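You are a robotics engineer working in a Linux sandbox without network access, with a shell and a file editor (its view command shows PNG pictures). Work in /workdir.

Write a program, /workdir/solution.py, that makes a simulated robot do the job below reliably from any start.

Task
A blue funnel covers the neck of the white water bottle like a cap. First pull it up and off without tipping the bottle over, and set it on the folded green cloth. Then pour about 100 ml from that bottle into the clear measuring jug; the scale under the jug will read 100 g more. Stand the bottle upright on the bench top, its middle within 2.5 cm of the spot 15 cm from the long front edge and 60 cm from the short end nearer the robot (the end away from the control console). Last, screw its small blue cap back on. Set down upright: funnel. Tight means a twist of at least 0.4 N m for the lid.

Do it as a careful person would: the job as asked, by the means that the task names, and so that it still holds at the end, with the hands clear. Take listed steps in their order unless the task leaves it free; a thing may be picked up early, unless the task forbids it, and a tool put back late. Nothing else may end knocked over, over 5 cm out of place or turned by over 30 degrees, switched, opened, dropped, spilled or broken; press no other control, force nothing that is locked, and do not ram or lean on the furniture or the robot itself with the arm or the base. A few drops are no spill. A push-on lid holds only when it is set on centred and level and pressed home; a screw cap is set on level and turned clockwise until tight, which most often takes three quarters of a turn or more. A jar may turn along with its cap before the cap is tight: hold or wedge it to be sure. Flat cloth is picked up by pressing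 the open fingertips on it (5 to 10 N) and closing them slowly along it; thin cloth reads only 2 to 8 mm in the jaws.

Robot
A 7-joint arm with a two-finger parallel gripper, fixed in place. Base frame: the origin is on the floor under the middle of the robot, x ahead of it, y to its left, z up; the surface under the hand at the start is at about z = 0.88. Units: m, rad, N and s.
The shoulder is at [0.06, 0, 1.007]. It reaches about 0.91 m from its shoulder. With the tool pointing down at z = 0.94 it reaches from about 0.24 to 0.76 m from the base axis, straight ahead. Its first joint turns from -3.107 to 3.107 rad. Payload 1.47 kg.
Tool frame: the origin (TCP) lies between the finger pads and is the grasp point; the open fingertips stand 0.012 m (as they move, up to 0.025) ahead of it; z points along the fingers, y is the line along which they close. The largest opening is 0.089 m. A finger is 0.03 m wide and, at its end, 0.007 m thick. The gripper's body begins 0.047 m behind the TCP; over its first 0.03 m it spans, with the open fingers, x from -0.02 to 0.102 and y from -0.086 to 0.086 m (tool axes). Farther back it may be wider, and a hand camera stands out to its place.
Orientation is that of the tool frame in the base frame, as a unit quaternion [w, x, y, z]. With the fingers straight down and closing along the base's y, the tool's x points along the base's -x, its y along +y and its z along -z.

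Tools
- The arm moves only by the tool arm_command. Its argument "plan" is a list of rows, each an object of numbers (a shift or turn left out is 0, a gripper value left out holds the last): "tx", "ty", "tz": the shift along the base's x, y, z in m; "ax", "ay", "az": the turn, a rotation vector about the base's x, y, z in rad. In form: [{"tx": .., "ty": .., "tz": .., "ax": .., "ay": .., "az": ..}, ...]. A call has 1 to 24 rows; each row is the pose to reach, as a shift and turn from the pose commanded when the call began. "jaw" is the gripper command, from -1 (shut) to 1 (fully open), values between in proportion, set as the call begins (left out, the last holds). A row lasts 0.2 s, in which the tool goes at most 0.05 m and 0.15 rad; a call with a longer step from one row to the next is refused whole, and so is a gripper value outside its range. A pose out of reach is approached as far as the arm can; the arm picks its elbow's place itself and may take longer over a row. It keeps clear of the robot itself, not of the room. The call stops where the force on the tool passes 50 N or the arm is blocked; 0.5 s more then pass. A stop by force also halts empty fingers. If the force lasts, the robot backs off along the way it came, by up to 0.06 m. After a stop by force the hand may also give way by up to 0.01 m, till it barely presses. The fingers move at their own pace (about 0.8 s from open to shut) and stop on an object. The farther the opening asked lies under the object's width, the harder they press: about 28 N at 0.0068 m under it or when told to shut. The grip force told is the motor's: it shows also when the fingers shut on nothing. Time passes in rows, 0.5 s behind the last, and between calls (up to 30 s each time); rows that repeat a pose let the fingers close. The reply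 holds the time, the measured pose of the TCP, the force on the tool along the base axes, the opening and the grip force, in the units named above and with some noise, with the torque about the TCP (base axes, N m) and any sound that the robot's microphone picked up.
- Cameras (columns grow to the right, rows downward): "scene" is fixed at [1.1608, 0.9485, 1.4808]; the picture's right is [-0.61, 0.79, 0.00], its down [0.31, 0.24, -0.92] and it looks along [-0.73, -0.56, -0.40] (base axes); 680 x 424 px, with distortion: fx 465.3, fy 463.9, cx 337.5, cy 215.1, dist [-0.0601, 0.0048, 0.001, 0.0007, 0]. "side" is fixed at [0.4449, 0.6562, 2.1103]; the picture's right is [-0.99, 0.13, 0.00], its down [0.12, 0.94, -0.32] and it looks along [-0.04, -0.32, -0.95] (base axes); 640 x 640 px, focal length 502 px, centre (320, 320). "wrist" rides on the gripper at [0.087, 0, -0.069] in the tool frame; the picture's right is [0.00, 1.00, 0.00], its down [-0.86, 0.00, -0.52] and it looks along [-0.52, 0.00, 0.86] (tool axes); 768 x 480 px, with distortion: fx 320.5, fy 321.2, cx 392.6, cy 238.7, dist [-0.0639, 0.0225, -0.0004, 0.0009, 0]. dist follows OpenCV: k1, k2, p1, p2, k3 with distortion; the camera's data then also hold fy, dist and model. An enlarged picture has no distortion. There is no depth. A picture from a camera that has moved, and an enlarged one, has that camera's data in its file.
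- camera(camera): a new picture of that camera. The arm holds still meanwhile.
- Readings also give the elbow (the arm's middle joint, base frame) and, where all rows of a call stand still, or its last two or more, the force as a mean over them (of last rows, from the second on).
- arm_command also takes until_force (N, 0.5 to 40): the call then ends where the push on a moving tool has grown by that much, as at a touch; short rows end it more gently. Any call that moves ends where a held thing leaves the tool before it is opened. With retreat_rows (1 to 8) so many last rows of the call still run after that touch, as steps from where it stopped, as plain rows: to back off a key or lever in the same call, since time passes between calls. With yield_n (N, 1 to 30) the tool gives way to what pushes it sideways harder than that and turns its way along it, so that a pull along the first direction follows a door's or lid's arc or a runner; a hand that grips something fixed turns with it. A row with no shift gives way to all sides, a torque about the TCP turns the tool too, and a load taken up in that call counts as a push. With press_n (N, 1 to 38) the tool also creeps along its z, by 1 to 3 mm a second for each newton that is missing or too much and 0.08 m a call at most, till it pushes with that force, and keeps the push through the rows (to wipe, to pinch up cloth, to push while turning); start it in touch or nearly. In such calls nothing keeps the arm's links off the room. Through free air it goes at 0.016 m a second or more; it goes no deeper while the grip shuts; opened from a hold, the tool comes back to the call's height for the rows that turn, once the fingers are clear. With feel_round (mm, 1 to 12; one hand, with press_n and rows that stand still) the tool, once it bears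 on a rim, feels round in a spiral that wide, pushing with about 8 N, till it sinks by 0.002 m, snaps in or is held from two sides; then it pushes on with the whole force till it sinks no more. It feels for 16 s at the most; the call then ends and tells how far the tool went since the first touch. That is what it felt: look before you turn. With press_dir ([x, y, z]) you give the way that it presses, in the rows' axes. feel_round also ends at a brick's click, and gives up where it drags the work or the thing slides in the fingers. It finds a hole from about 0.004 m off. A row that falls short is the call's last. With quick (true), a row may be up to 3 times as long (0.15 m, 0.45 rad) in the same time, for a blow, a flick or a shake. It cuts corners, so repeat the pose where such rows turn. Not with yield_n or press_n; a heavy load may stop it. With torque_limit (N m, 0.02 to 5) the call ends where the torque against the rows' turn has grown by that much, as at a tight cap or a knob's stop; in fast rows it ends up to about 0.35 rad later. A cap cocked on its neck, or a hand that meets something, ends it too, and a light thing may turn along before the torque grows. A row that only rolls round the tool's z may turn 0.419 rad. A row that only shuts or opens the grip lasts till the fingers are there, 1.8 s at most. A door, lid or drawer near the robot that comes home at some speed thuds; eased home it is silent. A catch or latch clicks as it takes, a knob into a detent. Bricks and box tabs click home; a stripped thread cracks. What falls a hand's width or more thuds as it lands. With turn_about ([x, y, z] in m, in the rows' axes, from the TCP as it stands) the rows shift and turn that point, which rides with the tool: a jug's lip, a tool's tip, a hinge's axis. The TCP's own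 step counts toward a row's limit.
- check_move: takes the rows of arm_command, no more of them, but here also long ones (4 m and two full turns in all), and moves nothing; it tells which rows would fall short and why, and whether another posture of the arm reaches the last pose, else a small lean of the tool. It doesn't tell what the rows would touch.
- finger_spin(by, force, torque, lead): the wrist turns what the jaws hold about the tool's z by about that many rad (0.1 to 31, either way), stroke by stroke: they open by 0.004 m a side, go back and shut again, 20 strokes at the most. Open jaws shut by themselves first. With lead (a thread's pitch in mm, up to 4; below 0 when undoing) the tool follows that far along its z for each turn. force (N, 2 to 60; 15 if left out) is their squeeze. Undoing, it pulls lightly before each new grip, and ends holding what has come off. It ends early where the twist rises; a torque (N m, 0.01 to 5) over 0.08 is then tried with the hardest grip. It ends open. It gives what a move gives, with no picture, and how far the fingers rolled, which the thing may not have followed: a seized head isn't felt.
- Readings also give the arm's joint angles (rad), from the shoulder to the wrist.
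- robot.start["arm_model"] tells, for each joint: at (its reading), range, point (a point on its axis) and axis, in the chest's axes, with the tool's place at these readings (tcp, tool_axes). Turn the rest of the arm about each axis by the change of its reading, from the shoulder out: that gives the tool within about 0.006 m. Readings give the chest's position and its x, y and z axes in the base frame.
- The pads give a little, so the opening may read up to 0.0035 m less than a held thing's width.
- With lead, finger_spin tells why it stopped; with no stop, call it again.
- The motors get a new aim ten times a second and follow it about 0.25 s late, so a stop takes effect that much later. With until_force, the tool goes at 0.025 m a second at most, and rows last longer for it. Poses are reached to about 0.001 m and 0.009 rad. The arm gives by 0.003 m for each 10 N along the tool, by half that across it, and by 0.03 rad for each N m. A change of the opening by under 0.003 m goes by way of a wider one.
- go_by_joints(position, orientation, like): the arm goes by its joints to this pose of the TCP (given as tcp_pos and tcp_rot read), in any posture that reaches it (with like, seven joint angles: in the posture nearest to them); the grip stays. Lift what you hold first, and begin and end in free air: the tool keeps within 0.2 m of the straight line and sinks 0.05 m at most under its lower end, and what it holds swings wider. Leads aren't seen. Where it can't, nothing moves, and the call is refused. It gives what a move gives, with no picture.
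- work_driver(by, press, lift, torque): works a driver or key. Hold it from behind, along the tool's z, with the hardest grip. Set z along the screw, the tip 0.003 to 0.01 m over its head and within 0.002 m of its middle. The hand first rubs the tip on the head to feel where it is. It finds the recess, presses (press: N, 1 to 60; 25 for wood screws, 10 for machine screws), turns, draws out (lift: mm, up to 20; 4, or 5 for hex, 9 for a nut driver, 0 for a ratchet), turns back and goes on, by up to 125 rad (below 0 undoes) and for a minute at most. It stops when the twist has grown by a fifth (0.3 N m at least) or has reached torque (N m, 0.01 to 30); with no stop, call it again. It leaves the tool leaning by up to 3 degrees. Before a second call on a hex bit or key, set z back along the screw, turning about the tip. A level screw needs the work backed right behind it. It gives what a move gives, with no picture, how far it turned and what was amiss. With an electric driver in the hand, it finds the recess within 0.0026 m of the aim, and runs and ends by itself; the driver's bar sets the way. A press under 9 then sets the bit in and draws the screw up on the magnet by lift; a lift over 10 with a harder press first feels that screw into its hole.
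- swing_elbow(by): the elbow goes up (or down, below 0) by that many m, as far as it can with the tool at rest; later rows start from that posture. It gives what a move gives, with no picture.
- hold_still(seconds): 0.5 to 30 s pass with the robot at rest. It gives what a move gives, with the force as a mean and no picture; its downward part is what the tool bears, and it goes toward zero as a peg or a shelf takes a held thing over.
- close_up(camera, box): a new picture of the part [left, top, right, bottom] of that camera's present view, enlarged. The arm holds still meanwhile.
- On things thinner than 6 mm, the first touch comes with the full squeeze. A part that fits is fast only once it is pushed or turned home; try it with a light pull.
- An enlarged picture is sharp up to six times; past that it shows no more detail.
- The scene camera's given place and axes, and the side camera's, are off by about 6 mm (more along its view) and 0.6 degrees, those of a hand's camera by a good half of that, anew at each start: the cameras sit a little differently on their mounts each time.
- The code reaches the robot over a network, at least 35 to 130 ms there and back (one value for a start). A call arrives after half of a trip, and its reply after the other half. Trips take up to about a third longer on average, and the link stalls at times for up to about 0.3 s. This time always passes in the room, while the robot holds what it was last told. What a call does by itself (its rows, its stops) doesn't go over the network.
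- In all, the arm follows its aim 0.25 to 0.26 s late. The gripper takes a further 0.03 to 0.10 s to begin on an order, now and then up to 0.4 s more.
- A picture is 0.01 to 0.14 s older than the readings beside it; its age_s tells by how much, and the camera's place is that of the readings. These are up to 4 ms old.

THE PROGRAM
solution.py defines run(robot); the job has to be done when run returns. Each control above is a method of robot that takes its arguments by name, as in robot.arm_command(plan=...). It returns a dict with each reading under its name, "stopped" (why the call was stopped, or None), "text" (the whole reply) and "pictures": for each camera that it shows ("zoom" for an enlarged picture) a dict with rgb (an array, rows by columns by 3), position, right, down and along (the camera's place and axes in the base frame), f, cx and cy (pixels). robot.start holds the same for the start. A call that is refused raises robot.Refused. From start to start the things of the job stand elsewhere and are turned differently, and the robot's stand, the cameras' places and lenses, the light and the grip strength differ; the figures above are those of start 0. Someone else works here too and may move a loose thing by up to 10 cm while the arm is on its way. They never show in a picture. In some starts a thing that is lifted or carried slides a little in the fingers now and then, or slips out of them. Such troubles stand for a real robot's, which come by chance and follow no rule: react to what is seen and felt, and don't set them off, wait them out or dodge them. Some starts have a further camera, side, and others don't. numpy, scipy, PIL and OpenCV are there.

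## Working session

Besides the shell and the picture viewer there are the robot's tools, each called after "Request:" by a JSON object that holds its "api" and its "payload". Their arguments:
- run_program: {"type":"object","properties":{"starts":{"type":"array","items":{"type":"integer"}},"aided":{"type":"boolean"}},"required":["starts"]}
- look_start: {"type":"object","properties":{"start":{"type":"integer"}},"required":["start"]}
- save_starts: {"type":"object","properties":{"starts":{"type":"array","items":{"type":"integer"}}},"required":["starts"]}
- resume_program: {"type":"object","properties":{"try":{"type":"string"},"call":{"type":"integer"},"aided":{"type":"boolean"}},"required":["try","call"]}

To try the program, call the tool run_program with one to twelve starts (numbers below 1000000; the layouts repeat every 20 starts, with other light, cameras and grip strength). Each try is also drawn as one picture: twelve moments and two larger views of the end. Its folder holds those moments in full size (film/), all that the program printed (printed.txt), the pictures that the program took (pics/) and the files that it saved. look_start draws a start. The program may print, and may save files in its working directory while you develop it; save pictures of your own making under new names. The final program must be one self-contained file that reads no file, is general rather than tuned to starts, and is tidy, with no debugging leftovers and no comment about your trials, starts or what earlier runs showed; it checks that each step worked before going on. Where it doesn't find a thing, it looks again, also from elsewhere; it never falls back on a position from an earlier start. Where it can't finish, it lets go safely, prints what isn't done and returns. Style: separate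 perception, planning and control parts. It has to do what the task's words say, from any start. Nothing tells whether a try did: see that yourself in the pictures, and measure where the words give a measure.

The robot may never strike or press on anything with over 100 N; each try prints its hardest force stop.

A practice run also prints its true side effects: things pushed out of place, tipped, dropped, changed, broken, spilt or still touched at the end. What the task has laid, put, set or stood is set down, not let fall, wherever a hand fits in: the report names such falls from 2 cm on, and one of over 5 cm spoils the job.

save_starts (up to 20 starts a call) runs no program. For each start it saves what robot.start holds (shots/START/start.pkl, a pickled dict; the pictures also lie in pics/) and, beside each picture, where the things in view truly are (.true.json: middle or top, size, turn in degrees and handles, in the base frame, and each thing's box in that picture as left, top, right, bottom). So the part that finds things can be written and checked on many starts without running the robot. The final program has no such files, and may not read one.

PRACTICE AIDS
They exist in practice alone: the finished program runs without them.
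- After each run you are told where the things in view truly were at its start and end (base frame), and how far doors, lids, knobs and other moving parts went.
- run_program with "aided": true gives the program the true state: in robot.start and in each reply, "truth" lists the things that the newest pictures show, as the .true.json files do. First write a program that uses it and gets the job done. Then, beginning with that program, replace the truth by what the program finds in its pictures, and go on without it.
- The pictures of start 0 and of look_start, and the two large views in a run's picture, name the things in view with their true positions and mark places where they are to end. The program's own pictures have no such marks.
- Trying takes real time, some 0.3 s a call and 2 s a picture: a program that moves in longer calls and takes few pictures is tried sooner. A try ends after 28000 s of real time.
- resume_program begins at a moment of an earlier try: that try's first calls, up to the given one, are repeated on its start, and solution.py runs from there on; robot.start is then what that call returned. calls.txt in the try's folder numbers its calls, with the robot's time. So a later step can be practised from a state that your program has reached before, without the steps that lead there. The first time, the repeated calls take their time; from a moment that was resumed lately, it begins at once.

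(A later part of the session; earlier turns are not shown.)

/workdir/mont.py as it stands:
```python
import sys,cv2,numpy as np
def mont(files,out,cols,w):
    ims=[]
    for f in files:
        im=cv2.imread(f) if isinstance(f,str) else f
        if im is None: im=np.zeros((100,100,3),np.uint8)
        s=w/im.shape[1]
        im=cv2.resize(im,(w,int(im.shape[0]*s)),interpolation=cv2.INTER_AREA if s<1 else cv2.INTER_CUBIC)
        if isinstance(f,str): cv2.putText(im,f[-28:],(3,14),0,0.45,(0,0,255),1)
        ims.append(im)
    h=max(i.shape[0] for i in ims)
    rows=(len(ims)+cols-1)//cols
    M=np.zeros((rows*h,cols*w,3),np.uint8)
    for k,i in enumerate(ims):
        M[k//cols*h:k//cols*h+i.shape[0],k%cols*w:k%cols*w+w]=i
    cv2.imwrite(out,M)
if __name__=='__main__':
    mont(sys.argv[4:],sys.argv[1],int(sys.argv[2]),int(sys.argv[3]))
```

View /workdir/v/a.png

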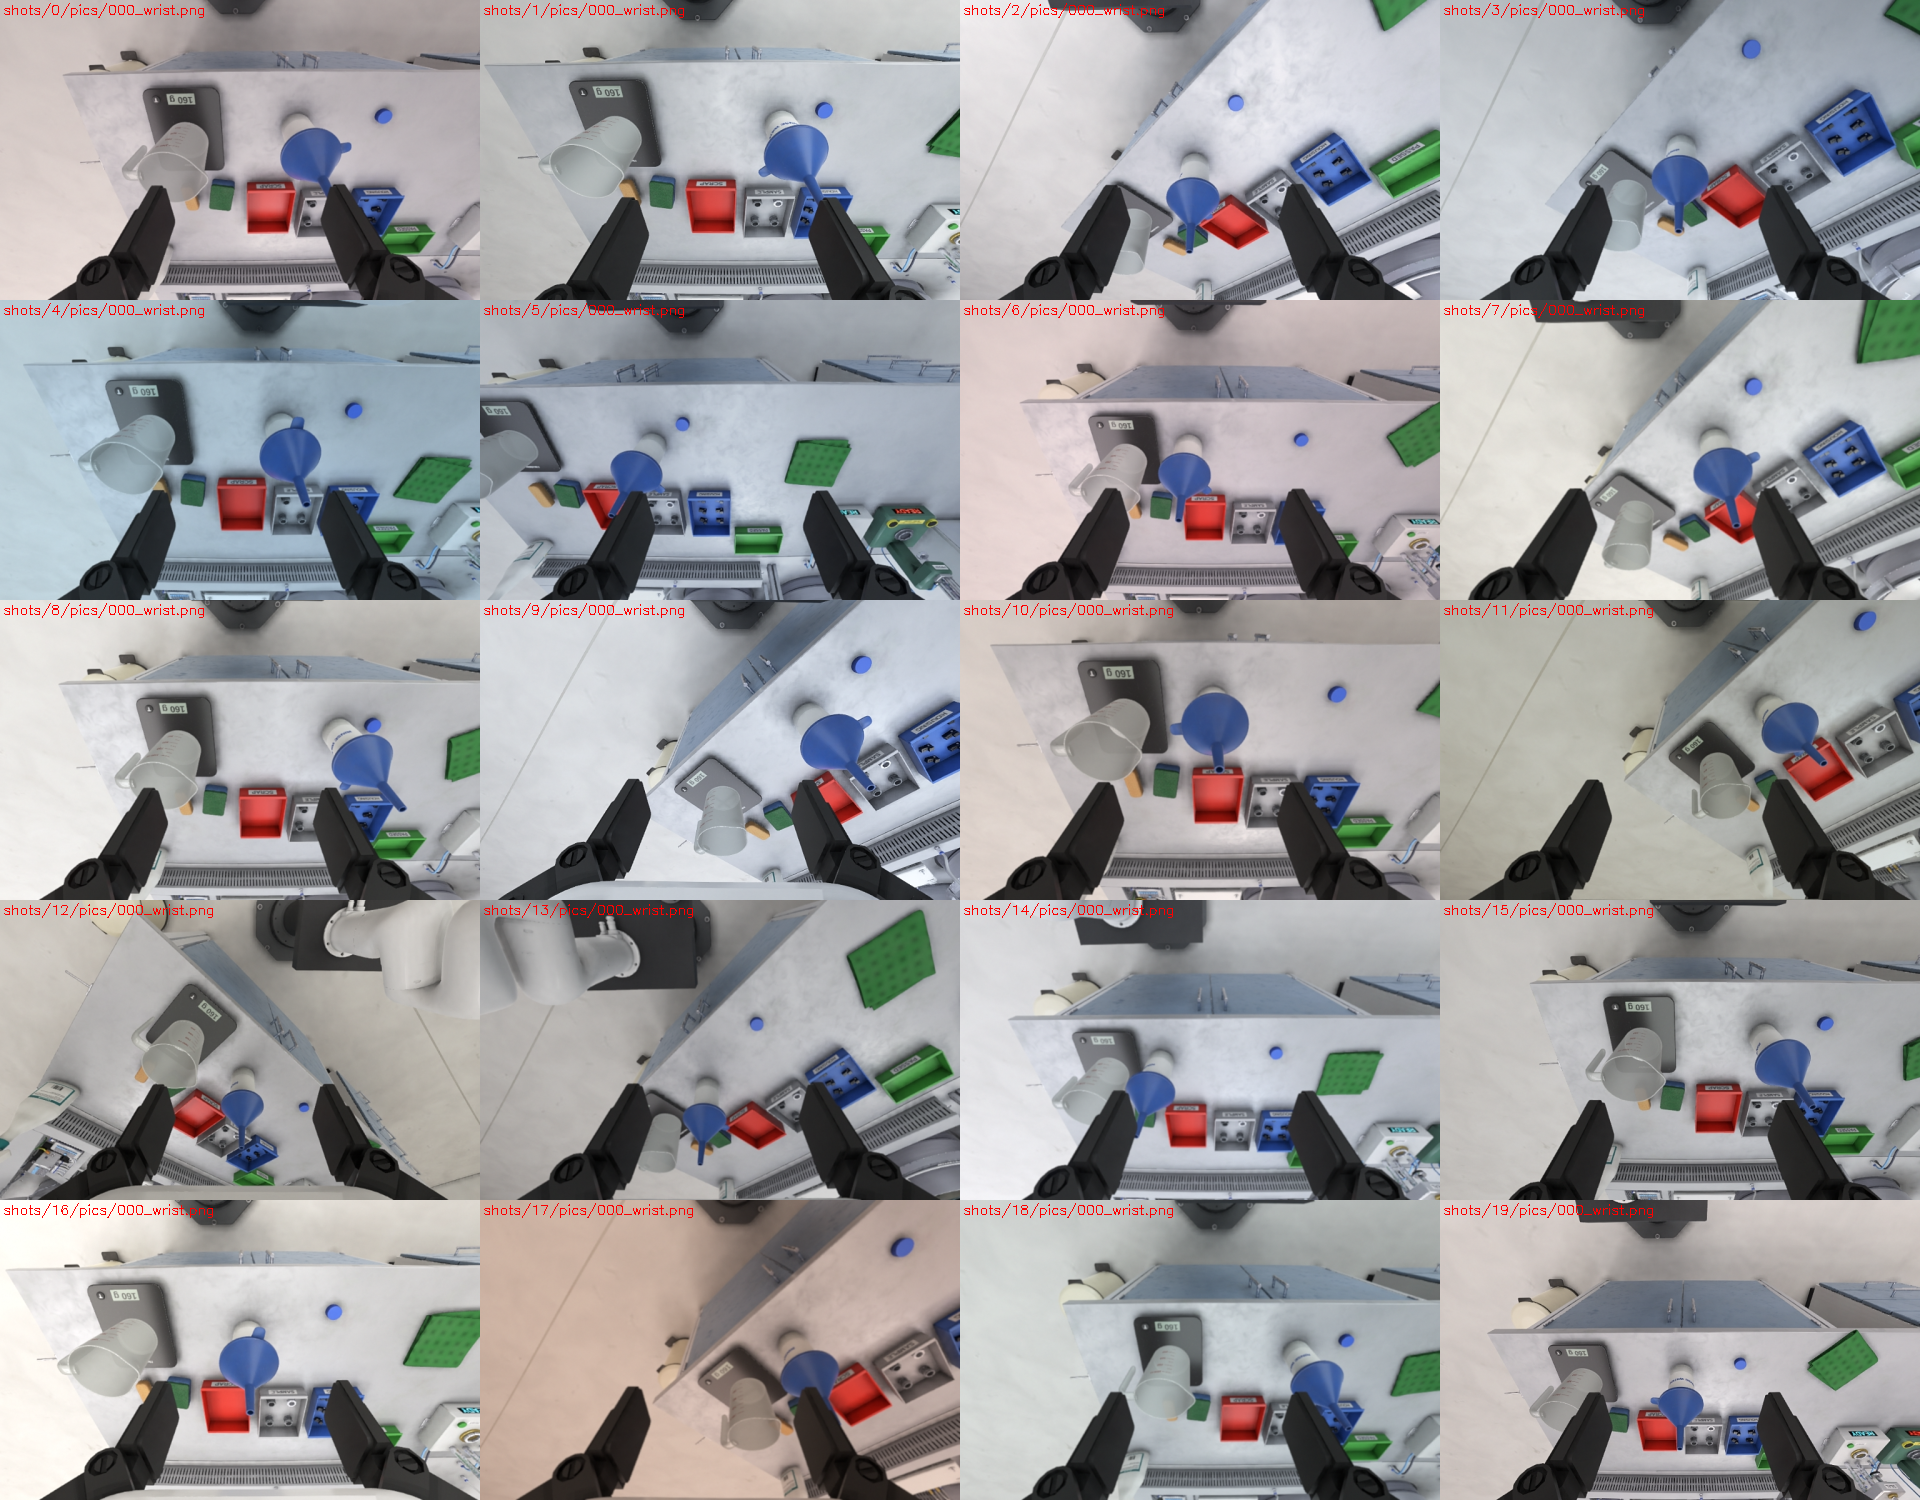

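View /workdir/v/b.png

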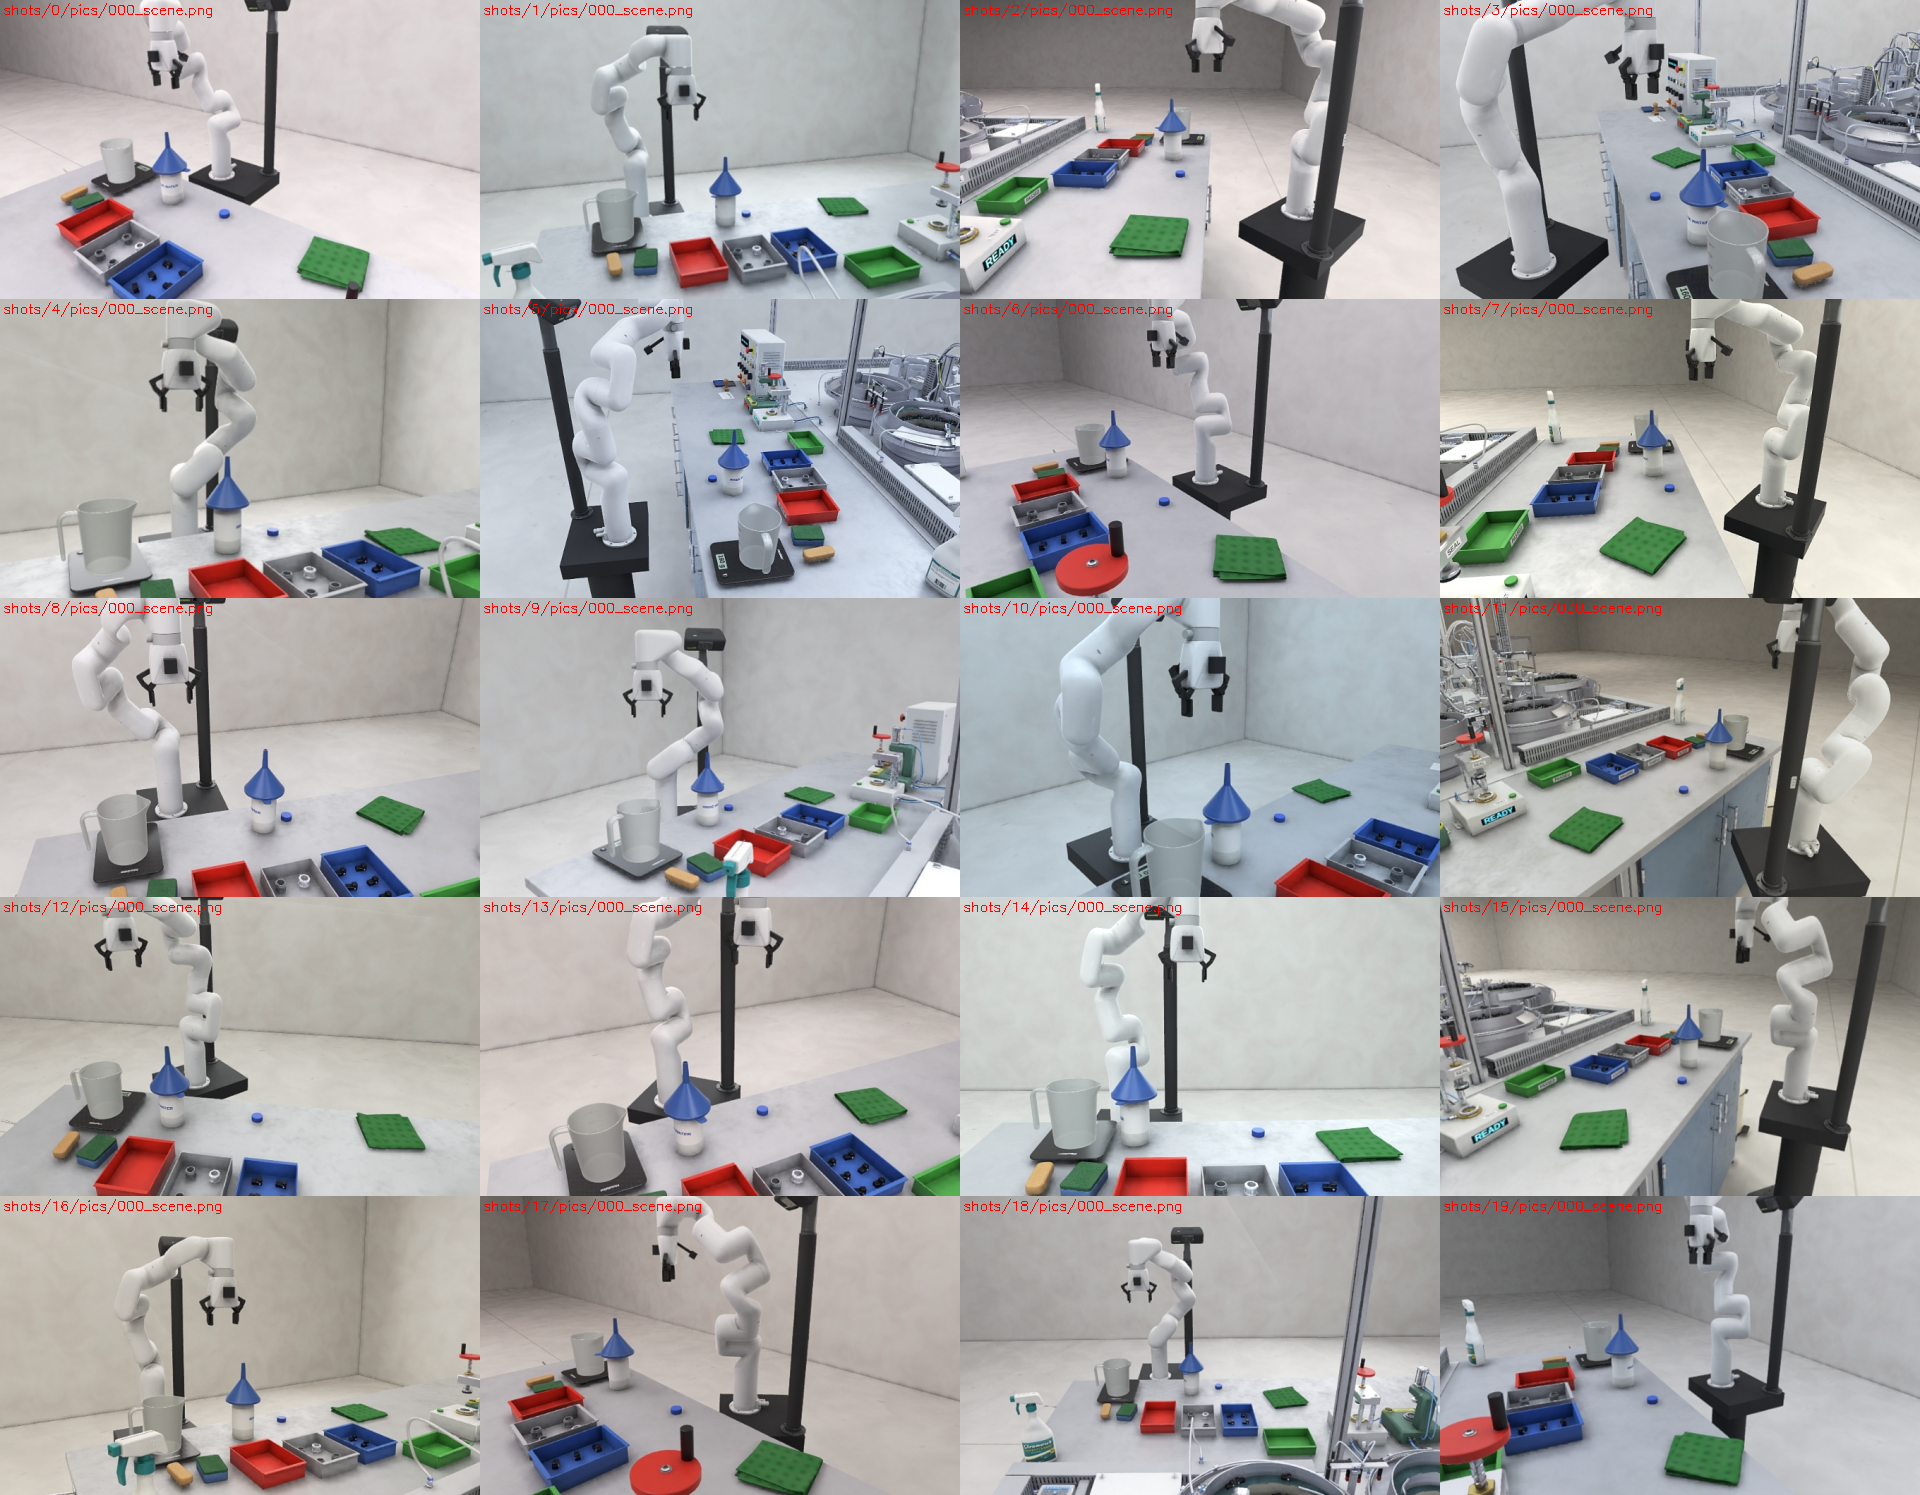

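```bash
cd /workdir; cat > tr.py <<'E'
import json,glob,pickle,numpy as np
def truth(s):
    T={}
    for f in glob.glob(f'shots/{s}/pics/*.true.json'):
        for t in json.load(open(f))['things']: T.setdefault(t['name'],t)
    return T
if __name__=='__main__':
  for s in range(20):
    T=truth(s); d=pickle.load(open(f'shots/{s}/start.pkl','rb'))
    print(s,list(d['pictures']),d['tcp_pos'],d['tcp_rot'],d['chest position'],d['joint angles'], d['arm_model']['point'][0])
    for n,t in T.items():
        if 'button' in n: continue
        print('    ',n[:14],t.get('centre',t.get('top')),t.get('size'),t.get('yaw'),t.get('tilt'),t.get('foot_top_z'))
E
python3 tr.py
```

```text
0 ['scene', 'wrist', 'side'] [0.3898, 0.0395, 1.2548] [0.0, 0.001, 1.0, 0.0] [-0.0001, 0.0002, 1.0071] [1.555, -0.586, -0.777, 1.445, -0.463, 2.087, -2.513] [0.06, 0.0, 0.0]
     funnel [0.509, 0.173, 1.069] [0.135, 0.115, 0.125] 104.0 0 [1.007, 1.132]
     folded cleanin [0.484, 0.742, 0.89] [0.161, 0.168, 0.02] 101.0 0 [0.879, 0.901]
     rinse water bo [0.511, 0.163, 0.974] [0.072, 0.072, 0.188] 104.0 0 [0.88, 1.068]
     measuring jug [0.538, -0.115, 0.97] [0.173, 0.12, 0.145] -90.0 0 [0.898, 1.043]
     bench top [0.6, 0.6, 0.88] [1.6, 0.34] -90.0 None None
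     kitchen scale [0.52, -0.1, 0.889] [0.17, 0.22, 0.018] -90.0 0 [0.88, 0.898]
1 ['scene', 'wrist', 'side'] [0.3583, 0.1518, 1.2549] [0.0, 0.0, 1.0, 0.0] [-0.0001, -0.0, 1.0069] [1.314, -0.361, -0.565, 1.466, -0.208, 1.977, -2.445] [0.06, 0.0, 0.0]
     funnel [0.475, 0.268, 1.069] [0.135, 0.115, 0.125] -52.0 0 [1.007, 1.132]
     folded cleanin [0.476, 0.76, 0.89] [0.161, 0.168, 0.02] 76.0 0 [0.879, 0.901]
     rinse water bo [0.469, 0.276, 0.974] [0.072, 0.072, 0.188] -52.0 0 [0.88, 1.068]
     measuring jug [0.488, -0.115, 0.97] [0.173, 0.12, 0.145] -90.0 0 [0.898, 1.043]
     bench top [0.55, 0.6, 0.88] [1.6, 0.34] -90.0 None None
     lid [0.43, 0.37, 0.888] [0.034, 0.034, 0.016] -90.0 0 [0.88, 0.896]
2 ['scene', 'wrist', 'side'] [0.3019, 0.2496, 1.2549] [0.0, 0.0, 1.0, 0.0] [-0.0002, 0.0001, 1.007] [0.796, -0.241, 0.003, 1.436, 0.0, 1.946, -2.342] [0.06, 0.0, 0.0]
     funnel [0.54, 0.227, 1.069] [0.135, 0.115, 0.125] 29.0 0 [1.007, 1.132]
     folded cleanin [0.104, 0.607, 0.89] [0.161, 0.168, 0.02] -136.0 0 [0.879, 0.901]
     rinse water bo [0.532, 0.222, 0.974] [0.072, 0.072, 0.188] 29.0 0 [0.88, 1.068]
     measuring jug [0.744, 0.017, 0.97] [0.173, 0.12, 0.145] -45.0 0 [0.898, 1.043]
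     bench top [0.283, 0.566, 0.88] [1.6, 0.34] -45.0 None None
     lid [0.36, 0.318, 0.888] [0.034, 0.034, 0.016] -45.0 0 [0.88, 0.896]
3 ['scene', 'wrist', 'side'] [0.3435, 0.1881, 1.255] [0.0, 0.0, 1.0, 0.0] [0.0001, 0.0002, 1.0071] [1.065, -0.286, -0.344, 1.456, -0.103, 1.955, -2.447] [0.06, 0.0, 0.0]
     funnel [0.529, 0.175, 1.069] [0.135, 0.115, 0.125] -15.0 0 [1.007, 1.132]
     folded cleanin [0.184, 0.665, 0.89] [0.161, 0.168, 0.02] 161.0 0 [0.879, 0.901]
     rinse water bo [0.52, 0.178, 0.974] [0.072, 0.072, 0.188] -15.0 0 [0.88, 1.068]
     measuring jug [0.674, 0.017, 0.97] [0.173, 0.12, 0.145] -45.0 0 [0.898, 1.043]
     bench top [0.212, 0.566, 0.88] [1.6, 0.34] -45.0 None None
     lid [0.29, 0.318, 0.888] [0.034, 0.034, 0.016] -45.0 0 [0.88, 0.896]
4 ['scene', 'wrist', 'side'] [0.3106, -0.0798, 1.2549] [0.0, 0.0, 1.0, 0.0] [0.0, -0.0, 1.0072] [-1.826, -0.826, 0.562, 1.583, 0.518, 2.231, 2.058] [0.06, 0.0, 0.0]
     funnel [0.416, 0.004, 1.069] [0.135, 0.115, 0.125] 175.0 0 [1.007, 1.132]
     folded cleanin [0.591, 0.467, 0.89] [0.161, 0.168, 0.02] -100.0 0 [0.879, 0.901]
     rinse water bo [0.426, 0.003, 0.974] [0.072, 0.072, 0.188] 175.0 0 [0.88, 1.068]
     measuring jug [0.438, -0.315, 0.97] [0.173, 0.12, 0.145] -90.0 0 [0.898, 1.043]
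     bench top [0.5, 0.4, 0.88] [1.6, 0.34] -90.0 None None
     kitchen scale [0.42, -0.3, 0.889] [0.17, 0.22, 0.018] -90.0 0 [0.88, 0.898]
     lid [0.38, 0.17, 0.888] [0.034, 0.034, 0.016] -90.0 0 [0.88, 0.896]
5 ['scene', 'wrist', 'side'] [0.3075, 0.2328, 1.2972] [0.0, 0.0, 1.0, 0.0] [-0.0001, 0.0001, 1.0072] [0.799, -0.155, -0.035, 1.199, -0.007, 2.098, -2.381] [0.06, 0.0, 0.0]
     funnel [0.502, 0.037, 1.069] [0.135, 0.115, 0.125] 40.0 0 [1.007, 1.132]
     folded cleanin [0.557, 0.499, 0.89] [0.161, 0.168, 0.02] -95.0 0 [0.879, 0.901]
     rinse water bo [0.494, 0.031, 0.974] [0.072, 0.072, 0.188] 40.0 0 [0.88, 1.068]
     measuring jug [0.488, -0.365, 0.97] [0.173, 0.12, 0.145] -90.0 0 [0.898, 1.043]
     bench top [0.55, 0.35, 0.88] [1.6, 0.34] -90.0 None None
     lid [0.43, 0.12, 0.888] [0.034, 0.034, 0.016] -90.0 0 [0.88, 0.896]
6 ['scene', 'wrist', 'side'] [0.3146, 0.0605, 1.29] [0.0, 0.0, 1.0, 0.0] [-0.0002, 0.0, 1.0071] [1.283, -0.548, -0.501, 1.435, -0.309, 2.176, -2.475] [0.06, 0.0, 0.0]
     funnel [0.511, 0.024, 1.069] [0.135, 0.115, 0.125] 47.0 0 [1.007, 1.132]
     folded cleanin [0.468, 0.674, 0.89] [0.161, 0.168, 0.02] 139.0 0 [0.879, 0.901]
     rinse water bo [0.504, 0.017, 0.974] [0.072, 0.072, 0.188] 47.0 0 [0.88, 1.068]
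     measuring jug [0.538, -0.165, 0.97] [0.173, 0.12, 0.145] -90.0 0 [0.898, 1.043]
     bench top [0.6, 0.55, 0.88] [1.6, 0.34] -90.0 None None
7 ['scene', 'wrist', 'side'] [0.2696, 0.2348, 1.255] [0.0, 0.0, 1.0, 0.0] [0.0001, -0.0, 1.007] [0.836, -0.342, 0.003, 1.525, 0.002, 1.958, -2.302] [0.06, 0.0, 0.0]
     funnel [0.422, 0.325, 1.069] [0.135, 0.115, 0.125] 123.0 0 [1.007, 1.132]
     folded cleanin [0.152, 0.658, 0.89] [0.161, 0.168, 0.02] 9.0 0 [0.879, 0.901]
     rinse water bo [0.428, 0.316, 0.974] [0.072, 0.072, 0.188] 123.0 0 [0.88, 1.068]
     measuring jug [0.674, 0.088, 0.97] [0.173, 0.12, 0.145] -45.0 0 [0.898, 1.043]
     bench top [0.212, 0.636, 0.88] [1.6, 0.34] -45.0 None None
     lid [0.29, 0.389, 0.888] [0.034, 0.034, 0.016] -45.0 0 [0.88, 0.896]
8 ['scene', 'wrist', 'side'] [0.3204, 0.0074, 1.255] [0.0, 0.0, 1.0, 0.0] [-0.0, 0.0002, 1.007] [1.382, -0.761, -0.546, 1.6, -0.45, 2.175, -2.442] [0.06, 0.0, 0.0]
     funnel [0.461, 0.235, 1.069] [0.135, 0.115, 0.125] -13.0 0 [1.007, 1.132]
     folded cleanin [0.509, 0.646, 0.89] [0.161, 0.168, 0.02] 117.0 0 [0.879, 0.901]
     rinse water bo [0.451, 0.237, 0.974] [0.072, 0.072, 0.188] -13.0 0 [0.88, 1.068]
     measuring jug [0.488, -0.165, 0.97] [0.173, 0.12, 0.145] -90.0 0 [0.898, 1.043]
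     bench top [0.55, 0.55, 0.88] [1.6, 0.34] -90.0 None None
     kitchen scale [0.47, -0.15, 0.889] [0.17, 0.22, 0.018] -90.0 0 [0.88, 0.898]
9 ['scene', 'wrist', 'side'] [0.318, -0.0399, 1.2549] [0.0, 0.0, 1.0, 0.0] [-0.0001, 0.0001, 1.007] [-1.861, -0.913, 0.546, 1.564, 0.595, 2.32, 2.07] [0.06, 0.0, 0.0]
     funnel [0.405, 0.167, 1.069] [0.135, 0.115, 0.125] 130.0 0 [1.007, 1.132]
     folded cleanin [0.163, 0.602, 0.89] [0.161, 0.168, 0.02] -50.0 0 [0.879, 0.901]
     rinse water bo [0.412, 0.16, 0.974] [0.072, 0.072, 0.188] 130.0 0 [0.88, 1.068]
     measuring jug [0.674, -0.054, 0.97] [0.173, 0.12, 0.145] -45.0 0 [0.898, 1.043]
     bench top [0.212, 0.495, 0.88] [1.6, 0.34] -45.0 None None
10 ['scene', 'wrist', 'side'] [0.3908, 0.0231, 1.2552] [0.0, 0.0, 1.0, 0.0] [0.0002, 0.0001, 1.007] [1.796, -0.756, -0.764, 1.417, -0.637, 2.215, -2.374] [0.06, 0.0, 0.0]
     funnel [0.454, 0.033, 1.069] [0.135, 0.115, 0.125] -84.0 0 [1.007, 1.132]
     folded cleanin [0.414, 0.629, 0.89] [0.161, 0.168, 0.02] 166.0 0 [0.879, 0.901]
     rinse water bo [0.453, 0.043, 0.974] [0.072, 0.072, 0.188] -84.0 0 [0.88, 1.068]
     measuring jug [0.488, -0.165, 0.97] [0.173, 0.12, 0.145] -90.0 0 [0.898, 1.043]
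     bench top [0.55, 0.55, 0.88] [1.6, 0.34] -90.0 None None
     kitchen scale [0.47, -0.15, 0.889] [0.17, 0.22, 0.018] -90.0 0 [0.88, 0.898]
11 ['scene', 'wrist', 'side'] [0.3206, 0.0051, 1.3123] [0.0, 0.0, 1.0, 0.0] [-0.0001, -0.0001, 1.0069] [1.52, -0.618, -0.604, 1.269, -0.476, 2.342, -2.478] [0.06, 0.0, 0.0]
     funnel [0.425, 0.226, 1.069] [0.135, 0.115, 0.125] 34.0 0 [1.007, 1.132]
     folded cleanin [0.027, 0.697, 0.89] [0.161, 0.168, 0.02] 59.0 0 [0.879, 0.901]
     rinse water bo [0.417, 0.221, 0.974] [0.072, 0.072, 0.188] 34.0 0 [0.88, 1.068]
     measuring jug [0.603, 0.087, 0.97] [0.173, 0.12, 0.145] -45.0 0 [0.898, 1.043]
     bench top [0.141, 0.636, 0.88] [1.6, 0.34] -45.0 None None
12 ['scene', 'wrist', 'side'] [0.1448, -0.2856, 1.3126] [-0.001, 0.0, 1.0, 0.0] [-0.0, 0.0001, 1.0069] [-1.148, -0.243, -0.091, 1.22, -0.028, 2.164, 1.888] [0.06, 0.0, 0.0]
     funnel [0.472, -0.295, 1.069] [0.135, 0.115, 0.125] 1.0 0 [1.007, 1.132]
     folded cleanin [0.875, 0.198, 0.89] [0.161, 0.168, 0.02] -128.0 0 [0.879, 0.901]
     rinse water bo [0.462, -0.295, 0.974] [0.072, 0.072, 0.188] 1.0 0 [0.88, 1.068]
     measuring jug [0.299, -0.461, 0.97] [0.173, 0.12, 0.145] -135.0 0 [0.898, 1.043]
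     bench top [0.849, 0.0, 0.88] [1.6, 0.34] -135.0 None None
13 ['scene', 'wrist', 'side'] [0.0908, 0.307, 1.2962] [0.0, 0.0, 1.0, 0.0] [0.0, 0.0, 1.007] [1.429, -0.26, 0.028, 1.302, 0.009, 2.098, -1.681] [0.06, 0.0, 0.0]
     funnel [0.443, 0.259, 1.069] [0.135, 0.115, 0.125] 55.0 0 [1.007, 1.132]
     folded cleanin [0.077, 0.692, 0.89] [0.161, 0.168, 0.02] 126.0 0 [0.879, 0.901]
     rinse water bo [0.437, 0.25, 0.974] [0.072, 0.072, 0.188] 55.0 0 [0.88, 1.068]
     measuring jug [0.603, 0.087, 0.97] [0.173, 0.12, 0.145] -45.0 0 [0.898, 1.043]
     bench top [0.141, 0.636, 0.88] [1.6, 0.34] -45.0 None None
     lid [0.219, 0.389, 0.888] [0.034, 0.034, 0.016] -45.0 0 [0.88, 0.896]
14 ['scene', 'wrist', 'side'] [0.2224, 0.2307, 1.2936] [0.0, 0.0, 1.0, 0.0] [-0.0001, 0.0001, 1.0071] [0.93, -0.347, 0.016, 1.388, 0.007, 2.101, -2.192] [0.06, 0.0, 0.0]
     funnel [0.469, 0.092, 1.069] [0.135, 0.115, 0.125] -22.0 0 [1.007, 1.132]
     folded cleanin [0.508, 0.659, 0.89] [0.161, 0.168, 0.02] -177.0 0 [0.879, 0.901]
     rinse water bo [0.46, 0.096, 0.974] [0.072, 0.072, 0.188] -22.0 0 [0.88, 1.068]
     measuring jug [0.488, -0.065, 0.97] [0.173, 0.12, 0.145] -90.0 0 [0.898, 1.043]
     bench top [0.55, 0.65, 0.88] [1.6, 0.34] -90.0 None None
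15 ['scene', 'wrist', 'side'] [0.3183, -0.0362, 1.2914] [0.0, 0.0, 1.0, 0.0] [-0.0002, -0.0, 1.007] [-1.613, -0.688, 0.578, 1.398, 0.476, 2.286, 2.323] [0.06, 0.0, 0.0]
     funnel [0.478, 0.172, 1.069] [0.135, 0.115, 0.125] 42.0 0 [1.007, 1.132]
     folded cleanin [0.516, 0.677, 0.89] [0.161, 0.168, 0.02] -59.0 0 [0.879, 0.901]
     rinse water bo [0.47, 0.165, 0.974] [0.072, 0.072, 0.188] 42.0 0 [0.88, 1.068]
     measuring jug [0.488, -0.165, 0.97] [0.173, 0.12, 0.145] -90.0 0 [0.898, 1.043]
     bench top [0.55, 0.55, 0.88] [1.6, 0.34] -90.0 None None
     kitchen scale [0.47, -0.15, 0.889] [0.17, 0.22, 0.018] -90.0 0 [0.88, 0.898]
16 ['scene', 'wrist', 'side'] [0.3536, 0.1679, 1.255] [0.0, 0.0, 1.0, 0.0] [0.0, 0.0001, 1.0068] [1.21, -0.319, -0.48, 1.459, -0.159, 1.963, -2.452] [0.06, 0.0, 0.0]
     funnel [0.479, 0.174, 1.069] [0.135, 0.115, 0.125] 164.0 0 [1.007, 1.132]
     folded cleanin [0.507, 0.683, 0.89] [0.161, 0.168, 0.02] -91.0 0 [0.879, 0.901]
     rinse water bo [0.489, 0.171, 0.974] [0.072, 0.072, 0.188] 164.0 0 [0.88, 1.068]
     measuring jug [0.488, -0.115, 0.97] [0.173, 0.12, 0.145] -90.0 0 [0.898, 1.043]
     bench top [0.55, 0.6, 0.88] [1.6, 0.34] -90.0 None None
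     lid [0.43, 0.37, 0.888] [0.034, 0.034, 0.016] -90.0 0 [0.88, 0.896]
17 ['scene', 'wrist', 'side'] [0.3569, -0.0397, 1.255] [0.0, 0.0, 1.0, 0.0] [0.0003, 0.0001, 1.0071] [-1.621, -0.717, 0.668, 1.515, 0.513, 2.162, 2.361] [0.06, 0.0, 0.0]
     funnel [0.527, 0.134, 1.069] [0.135, 0.115, 0.125] 12.0 0 [1.007, 1.132]
     folded cleanin [0.018, 0.589, 0.89] [0.161, 0.168, 0.02] 151.0 0 [0.879, 0.901]
     rinse water bo [0.518, 0.132, 0.974] [0.072, 0.072, 0.188] 12.0 0 [0.88, 1.068]
     measuring jug [0.674, 0.017, 0.97] [0.173, 0.12, 0.145] -45.0 0 [0.898, 1.043]
     bench top [0.212, 0.566, 0.88] [1.6, 0.34] -45.0 None None
18 ['scene', 'wrist', 'side'] [0.3155, -0.0556, 1.2797] [0.0, 0.0, 1.0, 0.0] [0.0001, 0.0, 1.007] [-1.607, -0.696, 0.564, 1.47, 0.452, 2.236, 2.276] [0.06, 0.0, 0.0]
     funnel [0.528, 0.187, 1.069] [0.135, 0.115, 0.125] -21.0 0 [1.007, 1.132]
     folded cleanin [0.595, 0.617, 0.89] [0.161, 0.168, 0.02] -168.0 0 [0.879, 0.901]
     rinse water bo [0.519, 0.191, 0.974] [0.072, 0.072, 0.188] -21.0 0 [0.88, 1.068]
     measuring jug [0.538, -0.165, 0.97] [0.173, 0.12, 0.145] -90.0 0 [0.898, 1.043]
     bench top [0.6, 0.55, 0.88] [1.6, 0.34] -90.0 None None
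     kitchen scale [0.52, -0.15, 0.889] [0.17, 0.22, 0.018] -90.0 0 [0.88, 0.898]
19 ['scene', 'wrist', 'side'] [0.2792, 0.1572, 1.3031] [0.0, 0.0, 1.0, 0.0] [0.0001, -0.0, 1.0068] [1.072, -0.375, -0.258, 1.353, -0.113, 2.15, -2.372] [0.06, 0.0, 0.0]
     funnel [0.568, 0.136, 1.069] [0.135, 0.115, 0.125] -99.0 0 [1.007, 1.132]
     folded cleanin [0.532, 0.636, 0.89] [0.161, 0.168, 0.02] 50.0 0 [0.879, 0.901]
     rinse water bo [0.57, 0.146, 0.974] [0.072, 0.072, 0.188] -99.0 0 [0.88, 1.068]
     measuring jug [0.588, -0.165, 0.97] [0.173, 0.12, 0.145] -90.0 0 [0.898, 1.043]
     bench top [0.65, 0.55, 0.88] [1.6, 0.34] -90.0 None None
```

```bash
cd /workdir; cat > solution.py <<'E'
import numpy as np, cv2, json, pickle, os
from scipy.spatial.transform import Rotation as Rot
def qR(q): return Rot.from_quat([q[1],q[2],q[3],q[0]]).as_matrix()
def tool(az,pitch,roll=0):
    # z points toward azimuth az, pitch below horizontal; x is up when level
    z=np.array([np.cos(az)*np.cos(pitch),np.sin(az)*np.cos(pitch),-np.sin(pitch)])
    x=np.array([np.cos(az)*np.sin(pitch),np.sin(az)*np.sin(pitch),np.cos(pitch)])
    return np.column_stack([x,np.cross(z,x),z])@Rot.from_rotvec([0,0,roll]).as_matrix()
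class A:
    def __init__(s,r): s.r=r; s.last=r.start
    def go(s,p,R,**k):
        p0=np.array(s.last['tcp_pos']);R0=qR(s.last['tcp_rot'])
        d=np.array(p)-p0; w=Rot.from_matrix(R@R0.T).as_rotvec()
        n=int(max(1,np.ceil(np.linalg.norm(d)/.045),np.ceil(np.linalg.norm(w)/.14)))
        rows=[dict(zip(['tx','ty','tz','ax','ay','az'],map(float,np.r_[d,w]*(i+1)/n))) for i in range(n)]
        s.last=s.r.arm_command(plan=rows,**k); print(s.last['text']); return s.last
def run(robot):
    print(os.getcwd(), os.listdir('.'), os.path.exists('/workdir/shots'))
    print(robot.start.keys(), [a for a in dir(robot) if a[0]!='_'])
    a=A(robot)
    z=robot.close_up(camera='scene',box=[190,170,340,320]); print(z['text']); print({k:(v if k!='rgb' else v.shape) for k,v in z['pictures']['zoom'].items()})
    z=robot.close_up(camera='wrist',box=[220,130,370,230]); print(z['text']); print({k:(v if k!='rgb' else v.shape) for k,v in z['pictures']['zoom'].items()})
    for t in [0.5,1,2,2,2,5,5,5,10,10,30,30]:
        r=robot.hold_still(seconds=t); print(t,r['ft_force'],r['torque'],r['clock'])
    print(r['text'])
    r=a.go([0.39,0.04,1.27],qR(robot.start['tcp_rot'])); print(r.keys(), r['pictures'].keys())
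    print(robot.check_move(plan=[dict(tx=0.5)])['text'])
    print(robot.check_move(plan=[dict(tx=0.05)]))
    R=tool(0,0.3); q=Rot.from_matrix(R).as_quat()
    r=robot.go_by_joints(position=[0.38,0.16,1.25],orientation=[q[3],q[0],q[1],q[2]]); print(r['text']); a.last=r
    robot.camera(camera='wrist');robot.camera(camera='scene')
E
```

```text
(no output)
```

Request:
{"api": "run_program", "payload": {"starts": [0], "aided": true}}

```text
start 0: the program ran to its end; ended at 117 s after 20 calls; force stops 0; side effects: none; picture: runs/002_start0/film.png
truly, at the start (base frame, m): funnel middle [0.509, 0.173, 1.069], turned 104.0 degrees; folded cleaning cloth middle [0.484, 0.742, 0.89], turned 101.0 degrees; rinse water bottle middle [0.511, 0.163, 0.974], turned 104.0 degrees; measuring jug middle [0.538, -0.115, 0.97], turned -90.0 degrees; bench top top [0.6, 0.6, 0.88], turned -90.0 degrees; kitchen scale tare button middle [0.434, -0.155, 0.899], slid to -0.0 (shut 0.0, open 0.002); kitchen scale middle [0.52, -0.1, 0.889], turned -90.0 degrees
truly, at the end (base frame, m): funnel middle [0.509, 0.173, 1.069], turned 104.0 degrees; folded cleaning cloth middle [0.484, 0.742, 0.89], turned 101.0 degrees; rinse water bottle middle [0.511, 0.163, 0.974], turned 104.0 degrees; measuring jug middle [0.538, -0.115, 0.97], turned -90.0 degrees; bench top top [0.6, 0.6, 0.88], turned -90.0 degrees; lid middle [0.48, 0.37, 0.888], turned -90.0 degrees
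truly, parts that move: kitchen scale tare button slides from 0 (shut) to 2 (open) mm: -0 at the start, -0 to -0 on the way, -0 at the end
w: [0.0939, -0.1305, 1.2733]
chest position: [-0.0001, 0.0002, 1.0071]
chest axes: [[1.0, 0.0, 0.0], [0.0, 1.0, 0.0], [0.0, 0.0, 1.0]]
clock: 112.0
tcp_pos: [0.3895, 0.0402, 1.2712]
tcp_rot: [0.001, 0.001, 1.0, 0.001]
ft_force: [0.1, -0.4, 0.6]
torque: [0.01, -0.01, 0.0]
gripper_width: 0.0889
grip_force: 0.0
joint angles: [1.574, -0.539, -0.801, 1.36, -0.449, 2.126, -2.539]
elbow: [0.0986, -0.1199, 1.2779]
joints allow a turn about the tool's z of: [6.109, -1.047]
chest position: [-0.0001, 0.0002, 1.0071]
chest axes: [[1.0, 0.0, 0.0], [0.0, 1.0, 0.0], [0.0, 0.0, 1.0]]
dict_keys(['stopped', 'text', 'clock', 'tcp_pos', 'tcp_rot', 'ft_force', 'torque', 'gripper_width', 'grip_force', 'joint angles', 'elbow', "joints allow a turn about the tool's z of", 'chest position', 'chest axes', 'truth', 'pictures']) dict_keys([])
would fall short: row 1 (row 1: the arm is stretched; short by 0.351 m and 0.017 rad; no clear posture reaches the last pose from here)
{'stopped': None, 'text': 'every row is in reach', 'every row is in reach': '', 'truth': [{'name': 'funnel', 'centre': [0.509, 0.173, 1.069], 'size': [0.135, 0.115, 0.125], 'yaw': 104.0, 'tilt': 0, 'foot_top_z': [1.007, 1.132]}, {'name': 'folded cleaning cloth', 'centre': [0.484, 0.742, 0.89], 'size': [0.161, 0.168, 0.02], 'yaw': 101.0, 'tilt': 0, 'foot_top_z': [0.879, 0.901]}, {'name': 'rinse water bottle', 'centre': [0.511, 0.163, 0.974], 'size': [0.072, 0.072, 0.188], 'yaw': 104.0, 'tilt': 0, 'foot_top_z': [0.88, 1.068]}, {'name': 'measuring jug', 'centre': [0.538, -0.115, 0.97], 'size': [0.173, 0.12, 0.145], 'yaw': -90.0, 'tilt': 0, 'foot_top_z': [0.898, 1.043], 'handles': [[0.538, -0.195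, 0.978]]}, {'name': 'bench top', 'top': [0.6, 0.6, 0.88], 'size': [1.6, 0.34], 'yaw': -90.0}, {'name': 'kitchen scale tare button', 'centre': [0.434, -0.155, 0.899], 'handles': [[0.434, -0.155, 0.901]], 'moves': 'slides', 'axis': [0.0, 0.0, -1.0], 'now': -0.0, 'shut_open': [0.0, 0.002]}, {'name': 'kitchen scale', 'centre': [0.52, -0.1, 0.889], 'size': [0.17, 0.22, 0.018], 'yaw': -90.0, 'tilt': 0, 'foot_top_z': [0.88, 0.898]}], 'pictures': {}}
clock: 116.7
tcp_pos: [0.3801, 0.1601, 1.2501]
tcp_rot: [-0.003, 0.804, 0.001, 0.594]
ft_force: [-0.2, 0.3, 0.1]
torque: [-0.04, -0.01, -0.03]
gripper_width: 0.0889
grip_force: 0.0
joint angles: [0.602, -0.578, 0.389, 2.176, 2.108, -0.929, -1.717]
elbow: [-0.0482, -0.0491, 1.2766]
chest position: [-0.0001, 0.0002, 1.0071]
chest axes: [[1.0, 0.0, 0.0], [0.0, 1.0, 0.0], [0.0, 0.0, 1.0]]
```

```bash
cd /workdir; ls runs/002_start0 runs/002_start0/*/; head -c 3500 runs/002_start0/printed.txt; cat runs/002_start0/calls.txt
```

```text
runs/002_start0:
calls.txt
film
film.png
pics
printed.txt
solution.py

runs/002_start0/film/:
00_0s.png
01_6s.png
02_12s.png
03_17s.png
04_23s.png
05_29s.png
06_39s.png
07_50s.png
08_81s.png
09_111s.png
10_117s.png
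11_117s.png

runs/002_start0/pics/:
000_scene.json
000_scene.png
000_side.json
000_side.png
000_wrist.json
000_wrist.png
001_zoom.json
001_zoom.png
002_zoom.json
002_zoom.png
028_wrist.json
028_wrist.png
029_scene.json
029_scene.png
/workdir/runs/002_start0 ['.link', 'solution.py', 'printed.txt', 'pics'] True
dict_keys(['stopped', 'text', 'clock', 'tcp_pos', 'tcp_rot', 'ft_force', 'torque', 'gripper_width', 'grip_force', 'joint angles', 'elbow', 'chest position', 'chest axes', 'truth', 'pictures', 'arm_model']) ['Refused', 'start']
2.79 times; it has an f, cx and cy of its own
{'position': array([1.1608, 0.9485, 1.4808]), 'right': array([-0.6096,  0.7927,  0.    ]), 'down': array([ 0.3142,  0.2416, -0.9181]), 'along': array([-0.7278, -0.5596, -0.3964]), 'f': 1298.5, 'cx': 544.1, 'cy': 127.2, 'age_s': 0.044, 'rgb': (423, 680, 3)}
4.69 times; it has an f, cx and cy of its own
{'position': array([0.3033, 0.0378, 1.3245]), 'right': array([4.e-04, 1.e+00, 6.e-04]), 'down': array([ 8.550e-01, -6.000e-04,  5.185e-01]), 'along': array([ 5.185e-01,  3.000e-04, -8.550e-01]), 'f': 1502.5, 'cx': 851.6, 'cy': 520.5, 'age_s': 0.035, 'rgb': (480, 768, 3)}
0.5 [0.6, 0.5, -0.9] [-0.01, 0.01, 0.02] 1.9
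1 [0.2, 0.6, 0.1] [-0.01, 0.01, 0.02] 3.5
2 [0.4, -0.2, -0.3] [0.02, 0.03, 0.0] 6.2
2 [0.7, 0.6, 0.7] [-0.02, -0.02, -0.05] 8.8
2 [0.7, 0.4, 0.3] [0.0, -0.04, 0.02] 11.5
5 [-0.2, -0.1, 0.5] [0.01, -0.01, 0.01] 17.1
5 [0.0, -0.2, 0.3] [0.01, -0.01, -0.03] 22.8
5 [-0.3, 0.0, 0.8] [0.0, 0.0, 0.01] 28.4
10 [-0.2, 0.3, 0.2] [0.0, -0.01, 0.01] 39.2
10 [-0.6, -1.0, 0.8] [-0.02, 0.02, 0.0] 49.9
30 [0.2, 0.6, 0.6] [-0.03, 0.03, -0.03] 80.5
30 [-0.7, -0.4, -0.9] [0.0, 0.04, 0.01] 111.1
clock: 111.1
tcp_pos: [0.3898, 0.0396, 1.2548]
tcp_rot: [0.0, 0.0, 1.0, 0.0]
ft_force: [-0.7, -0.4, -0.9]
mean force: [0.05, 0.0, 0.02]
torque: [0.0, 0.04, 0.01]
gripper_width: 0.0889
grip_force: 0.0
joint angles: [1.555, -0.586, -0.777, 1.445, -0.463, 2.087, -2.513]
elbow: [0.0939, -0.1305, 1.2733]
chest position: [-0.0001, 0.0002, 1.0071]
chest axes: [[1.0, 0.0, 0.0], [0.0, 1.0, 0.0], [0.0, 0.0, 1.0]]
clock: 112.0
tcp_pos: [0.3895, 0.0402, 1.2712]
tcp_rot: [0.001, 0.001, 1.0, 0.001]
ft_force: [0.1, -0.4, 0.6]
torque: [0.01, -0.01, 0.0]
gripper_width: 0.0889
grip_force: 0.0
joint angles: [1.574, -0.539, -0.801, 1.36, -0.449, 2.126, -2.539]
elbow: [0.0986, -0.1199, 1.2779]
joints allow a turn about the tool's z of: [6.109, -1.047]
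chest position: [-0.0001, 0.0002, 1.0071]
chest axes: [[1.0, 0.0, 0.0], [0.0, 1.0, 0.0], [0.0, 0.0, 1.0]]
dict_keys(['stopped', 'text', 'clock', 'tcp_pos', 'tcp_rot', 'ft_force', 'torque', 'gripper_width', 'grip_force', 'joint angles', 'elbow', "joints allow a turn about the tool's z of", 'chest position', 'chest axes', 'truth', 'pictures']) dict_keys([])
would fall short: row 1 (row 1: the arm is stretched; short by 0.351 m and 0.017 rad; no clear posture reaches the last pose from here)
{'stopped': None, 'text': 'every row is in reach', 'every row is in reach': '', 'truth': [{'name': 'funnel', 'centre': [0.509, 0.173, 1.069], 'size': [0.135, 0.115, 0.125], 'yaw': 104.0, 'tilt': 0, 'foot_top_z': [1.007, 1.132]}, {'name': 'folded cleaning cloth', 'centre': [0.484, 0.742, 0.89], 'size': [0.161, 0.168, 0.02], 'yaw': 101.0, 'tilt': 0, 'foot_top_z': [0.879, 0.901]}, {'name': 'rinse water bottle', 'centre': [0.511, 0.163, 0.974], 'size': [0.072, 0.072, 0.188], 'yaw': 104.0, 'tilt': 0, 'foot_top_z': [0.88, 1.068]}, {'name': 'measuring jug', 'centre': [0.538, -0.115, 0.97], 'size': [0.173, 0.12, 0.145], 'yaw': -90.0, 'tilt': 0, 'foot_top_z': [0.898, 1.043], 'handles': [[0.538, -0.195, 0.978]]}, {'name': 'bench top', 'top': [0.6, 0.6, 0.88], 'size': [1.6, 0.34], 'yaw': -90.0}, {'name': 'kitchen1 0.4 s close_up
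2 0.7 s close_up
3 1.9 s hold_still
4 3.5 s hold_still
5 6.2 s hold_still
6 8.8 s hold_still
7 11.5 s hold_still
8 17.1 s hold_still
9 22.8 s hold_still
10 28.4 s hold_still
11 39.2 s hold_still
12 49.9 s hold_still
13 80.5 s hold_still
14 111.1 s hold_still
15 112.0 s arm_command
16 112.3 s check_move
17 112.5 s check_move
18 116.7 s go_by_joints
19 116.9 s camera
20 117.0 s camera
```

```bash
cd /workdir; python3 mont.py v/a.png 2 768 runs/002_start0/pics/0{01,02,28,29}*.png
```

```text
(no output)
```

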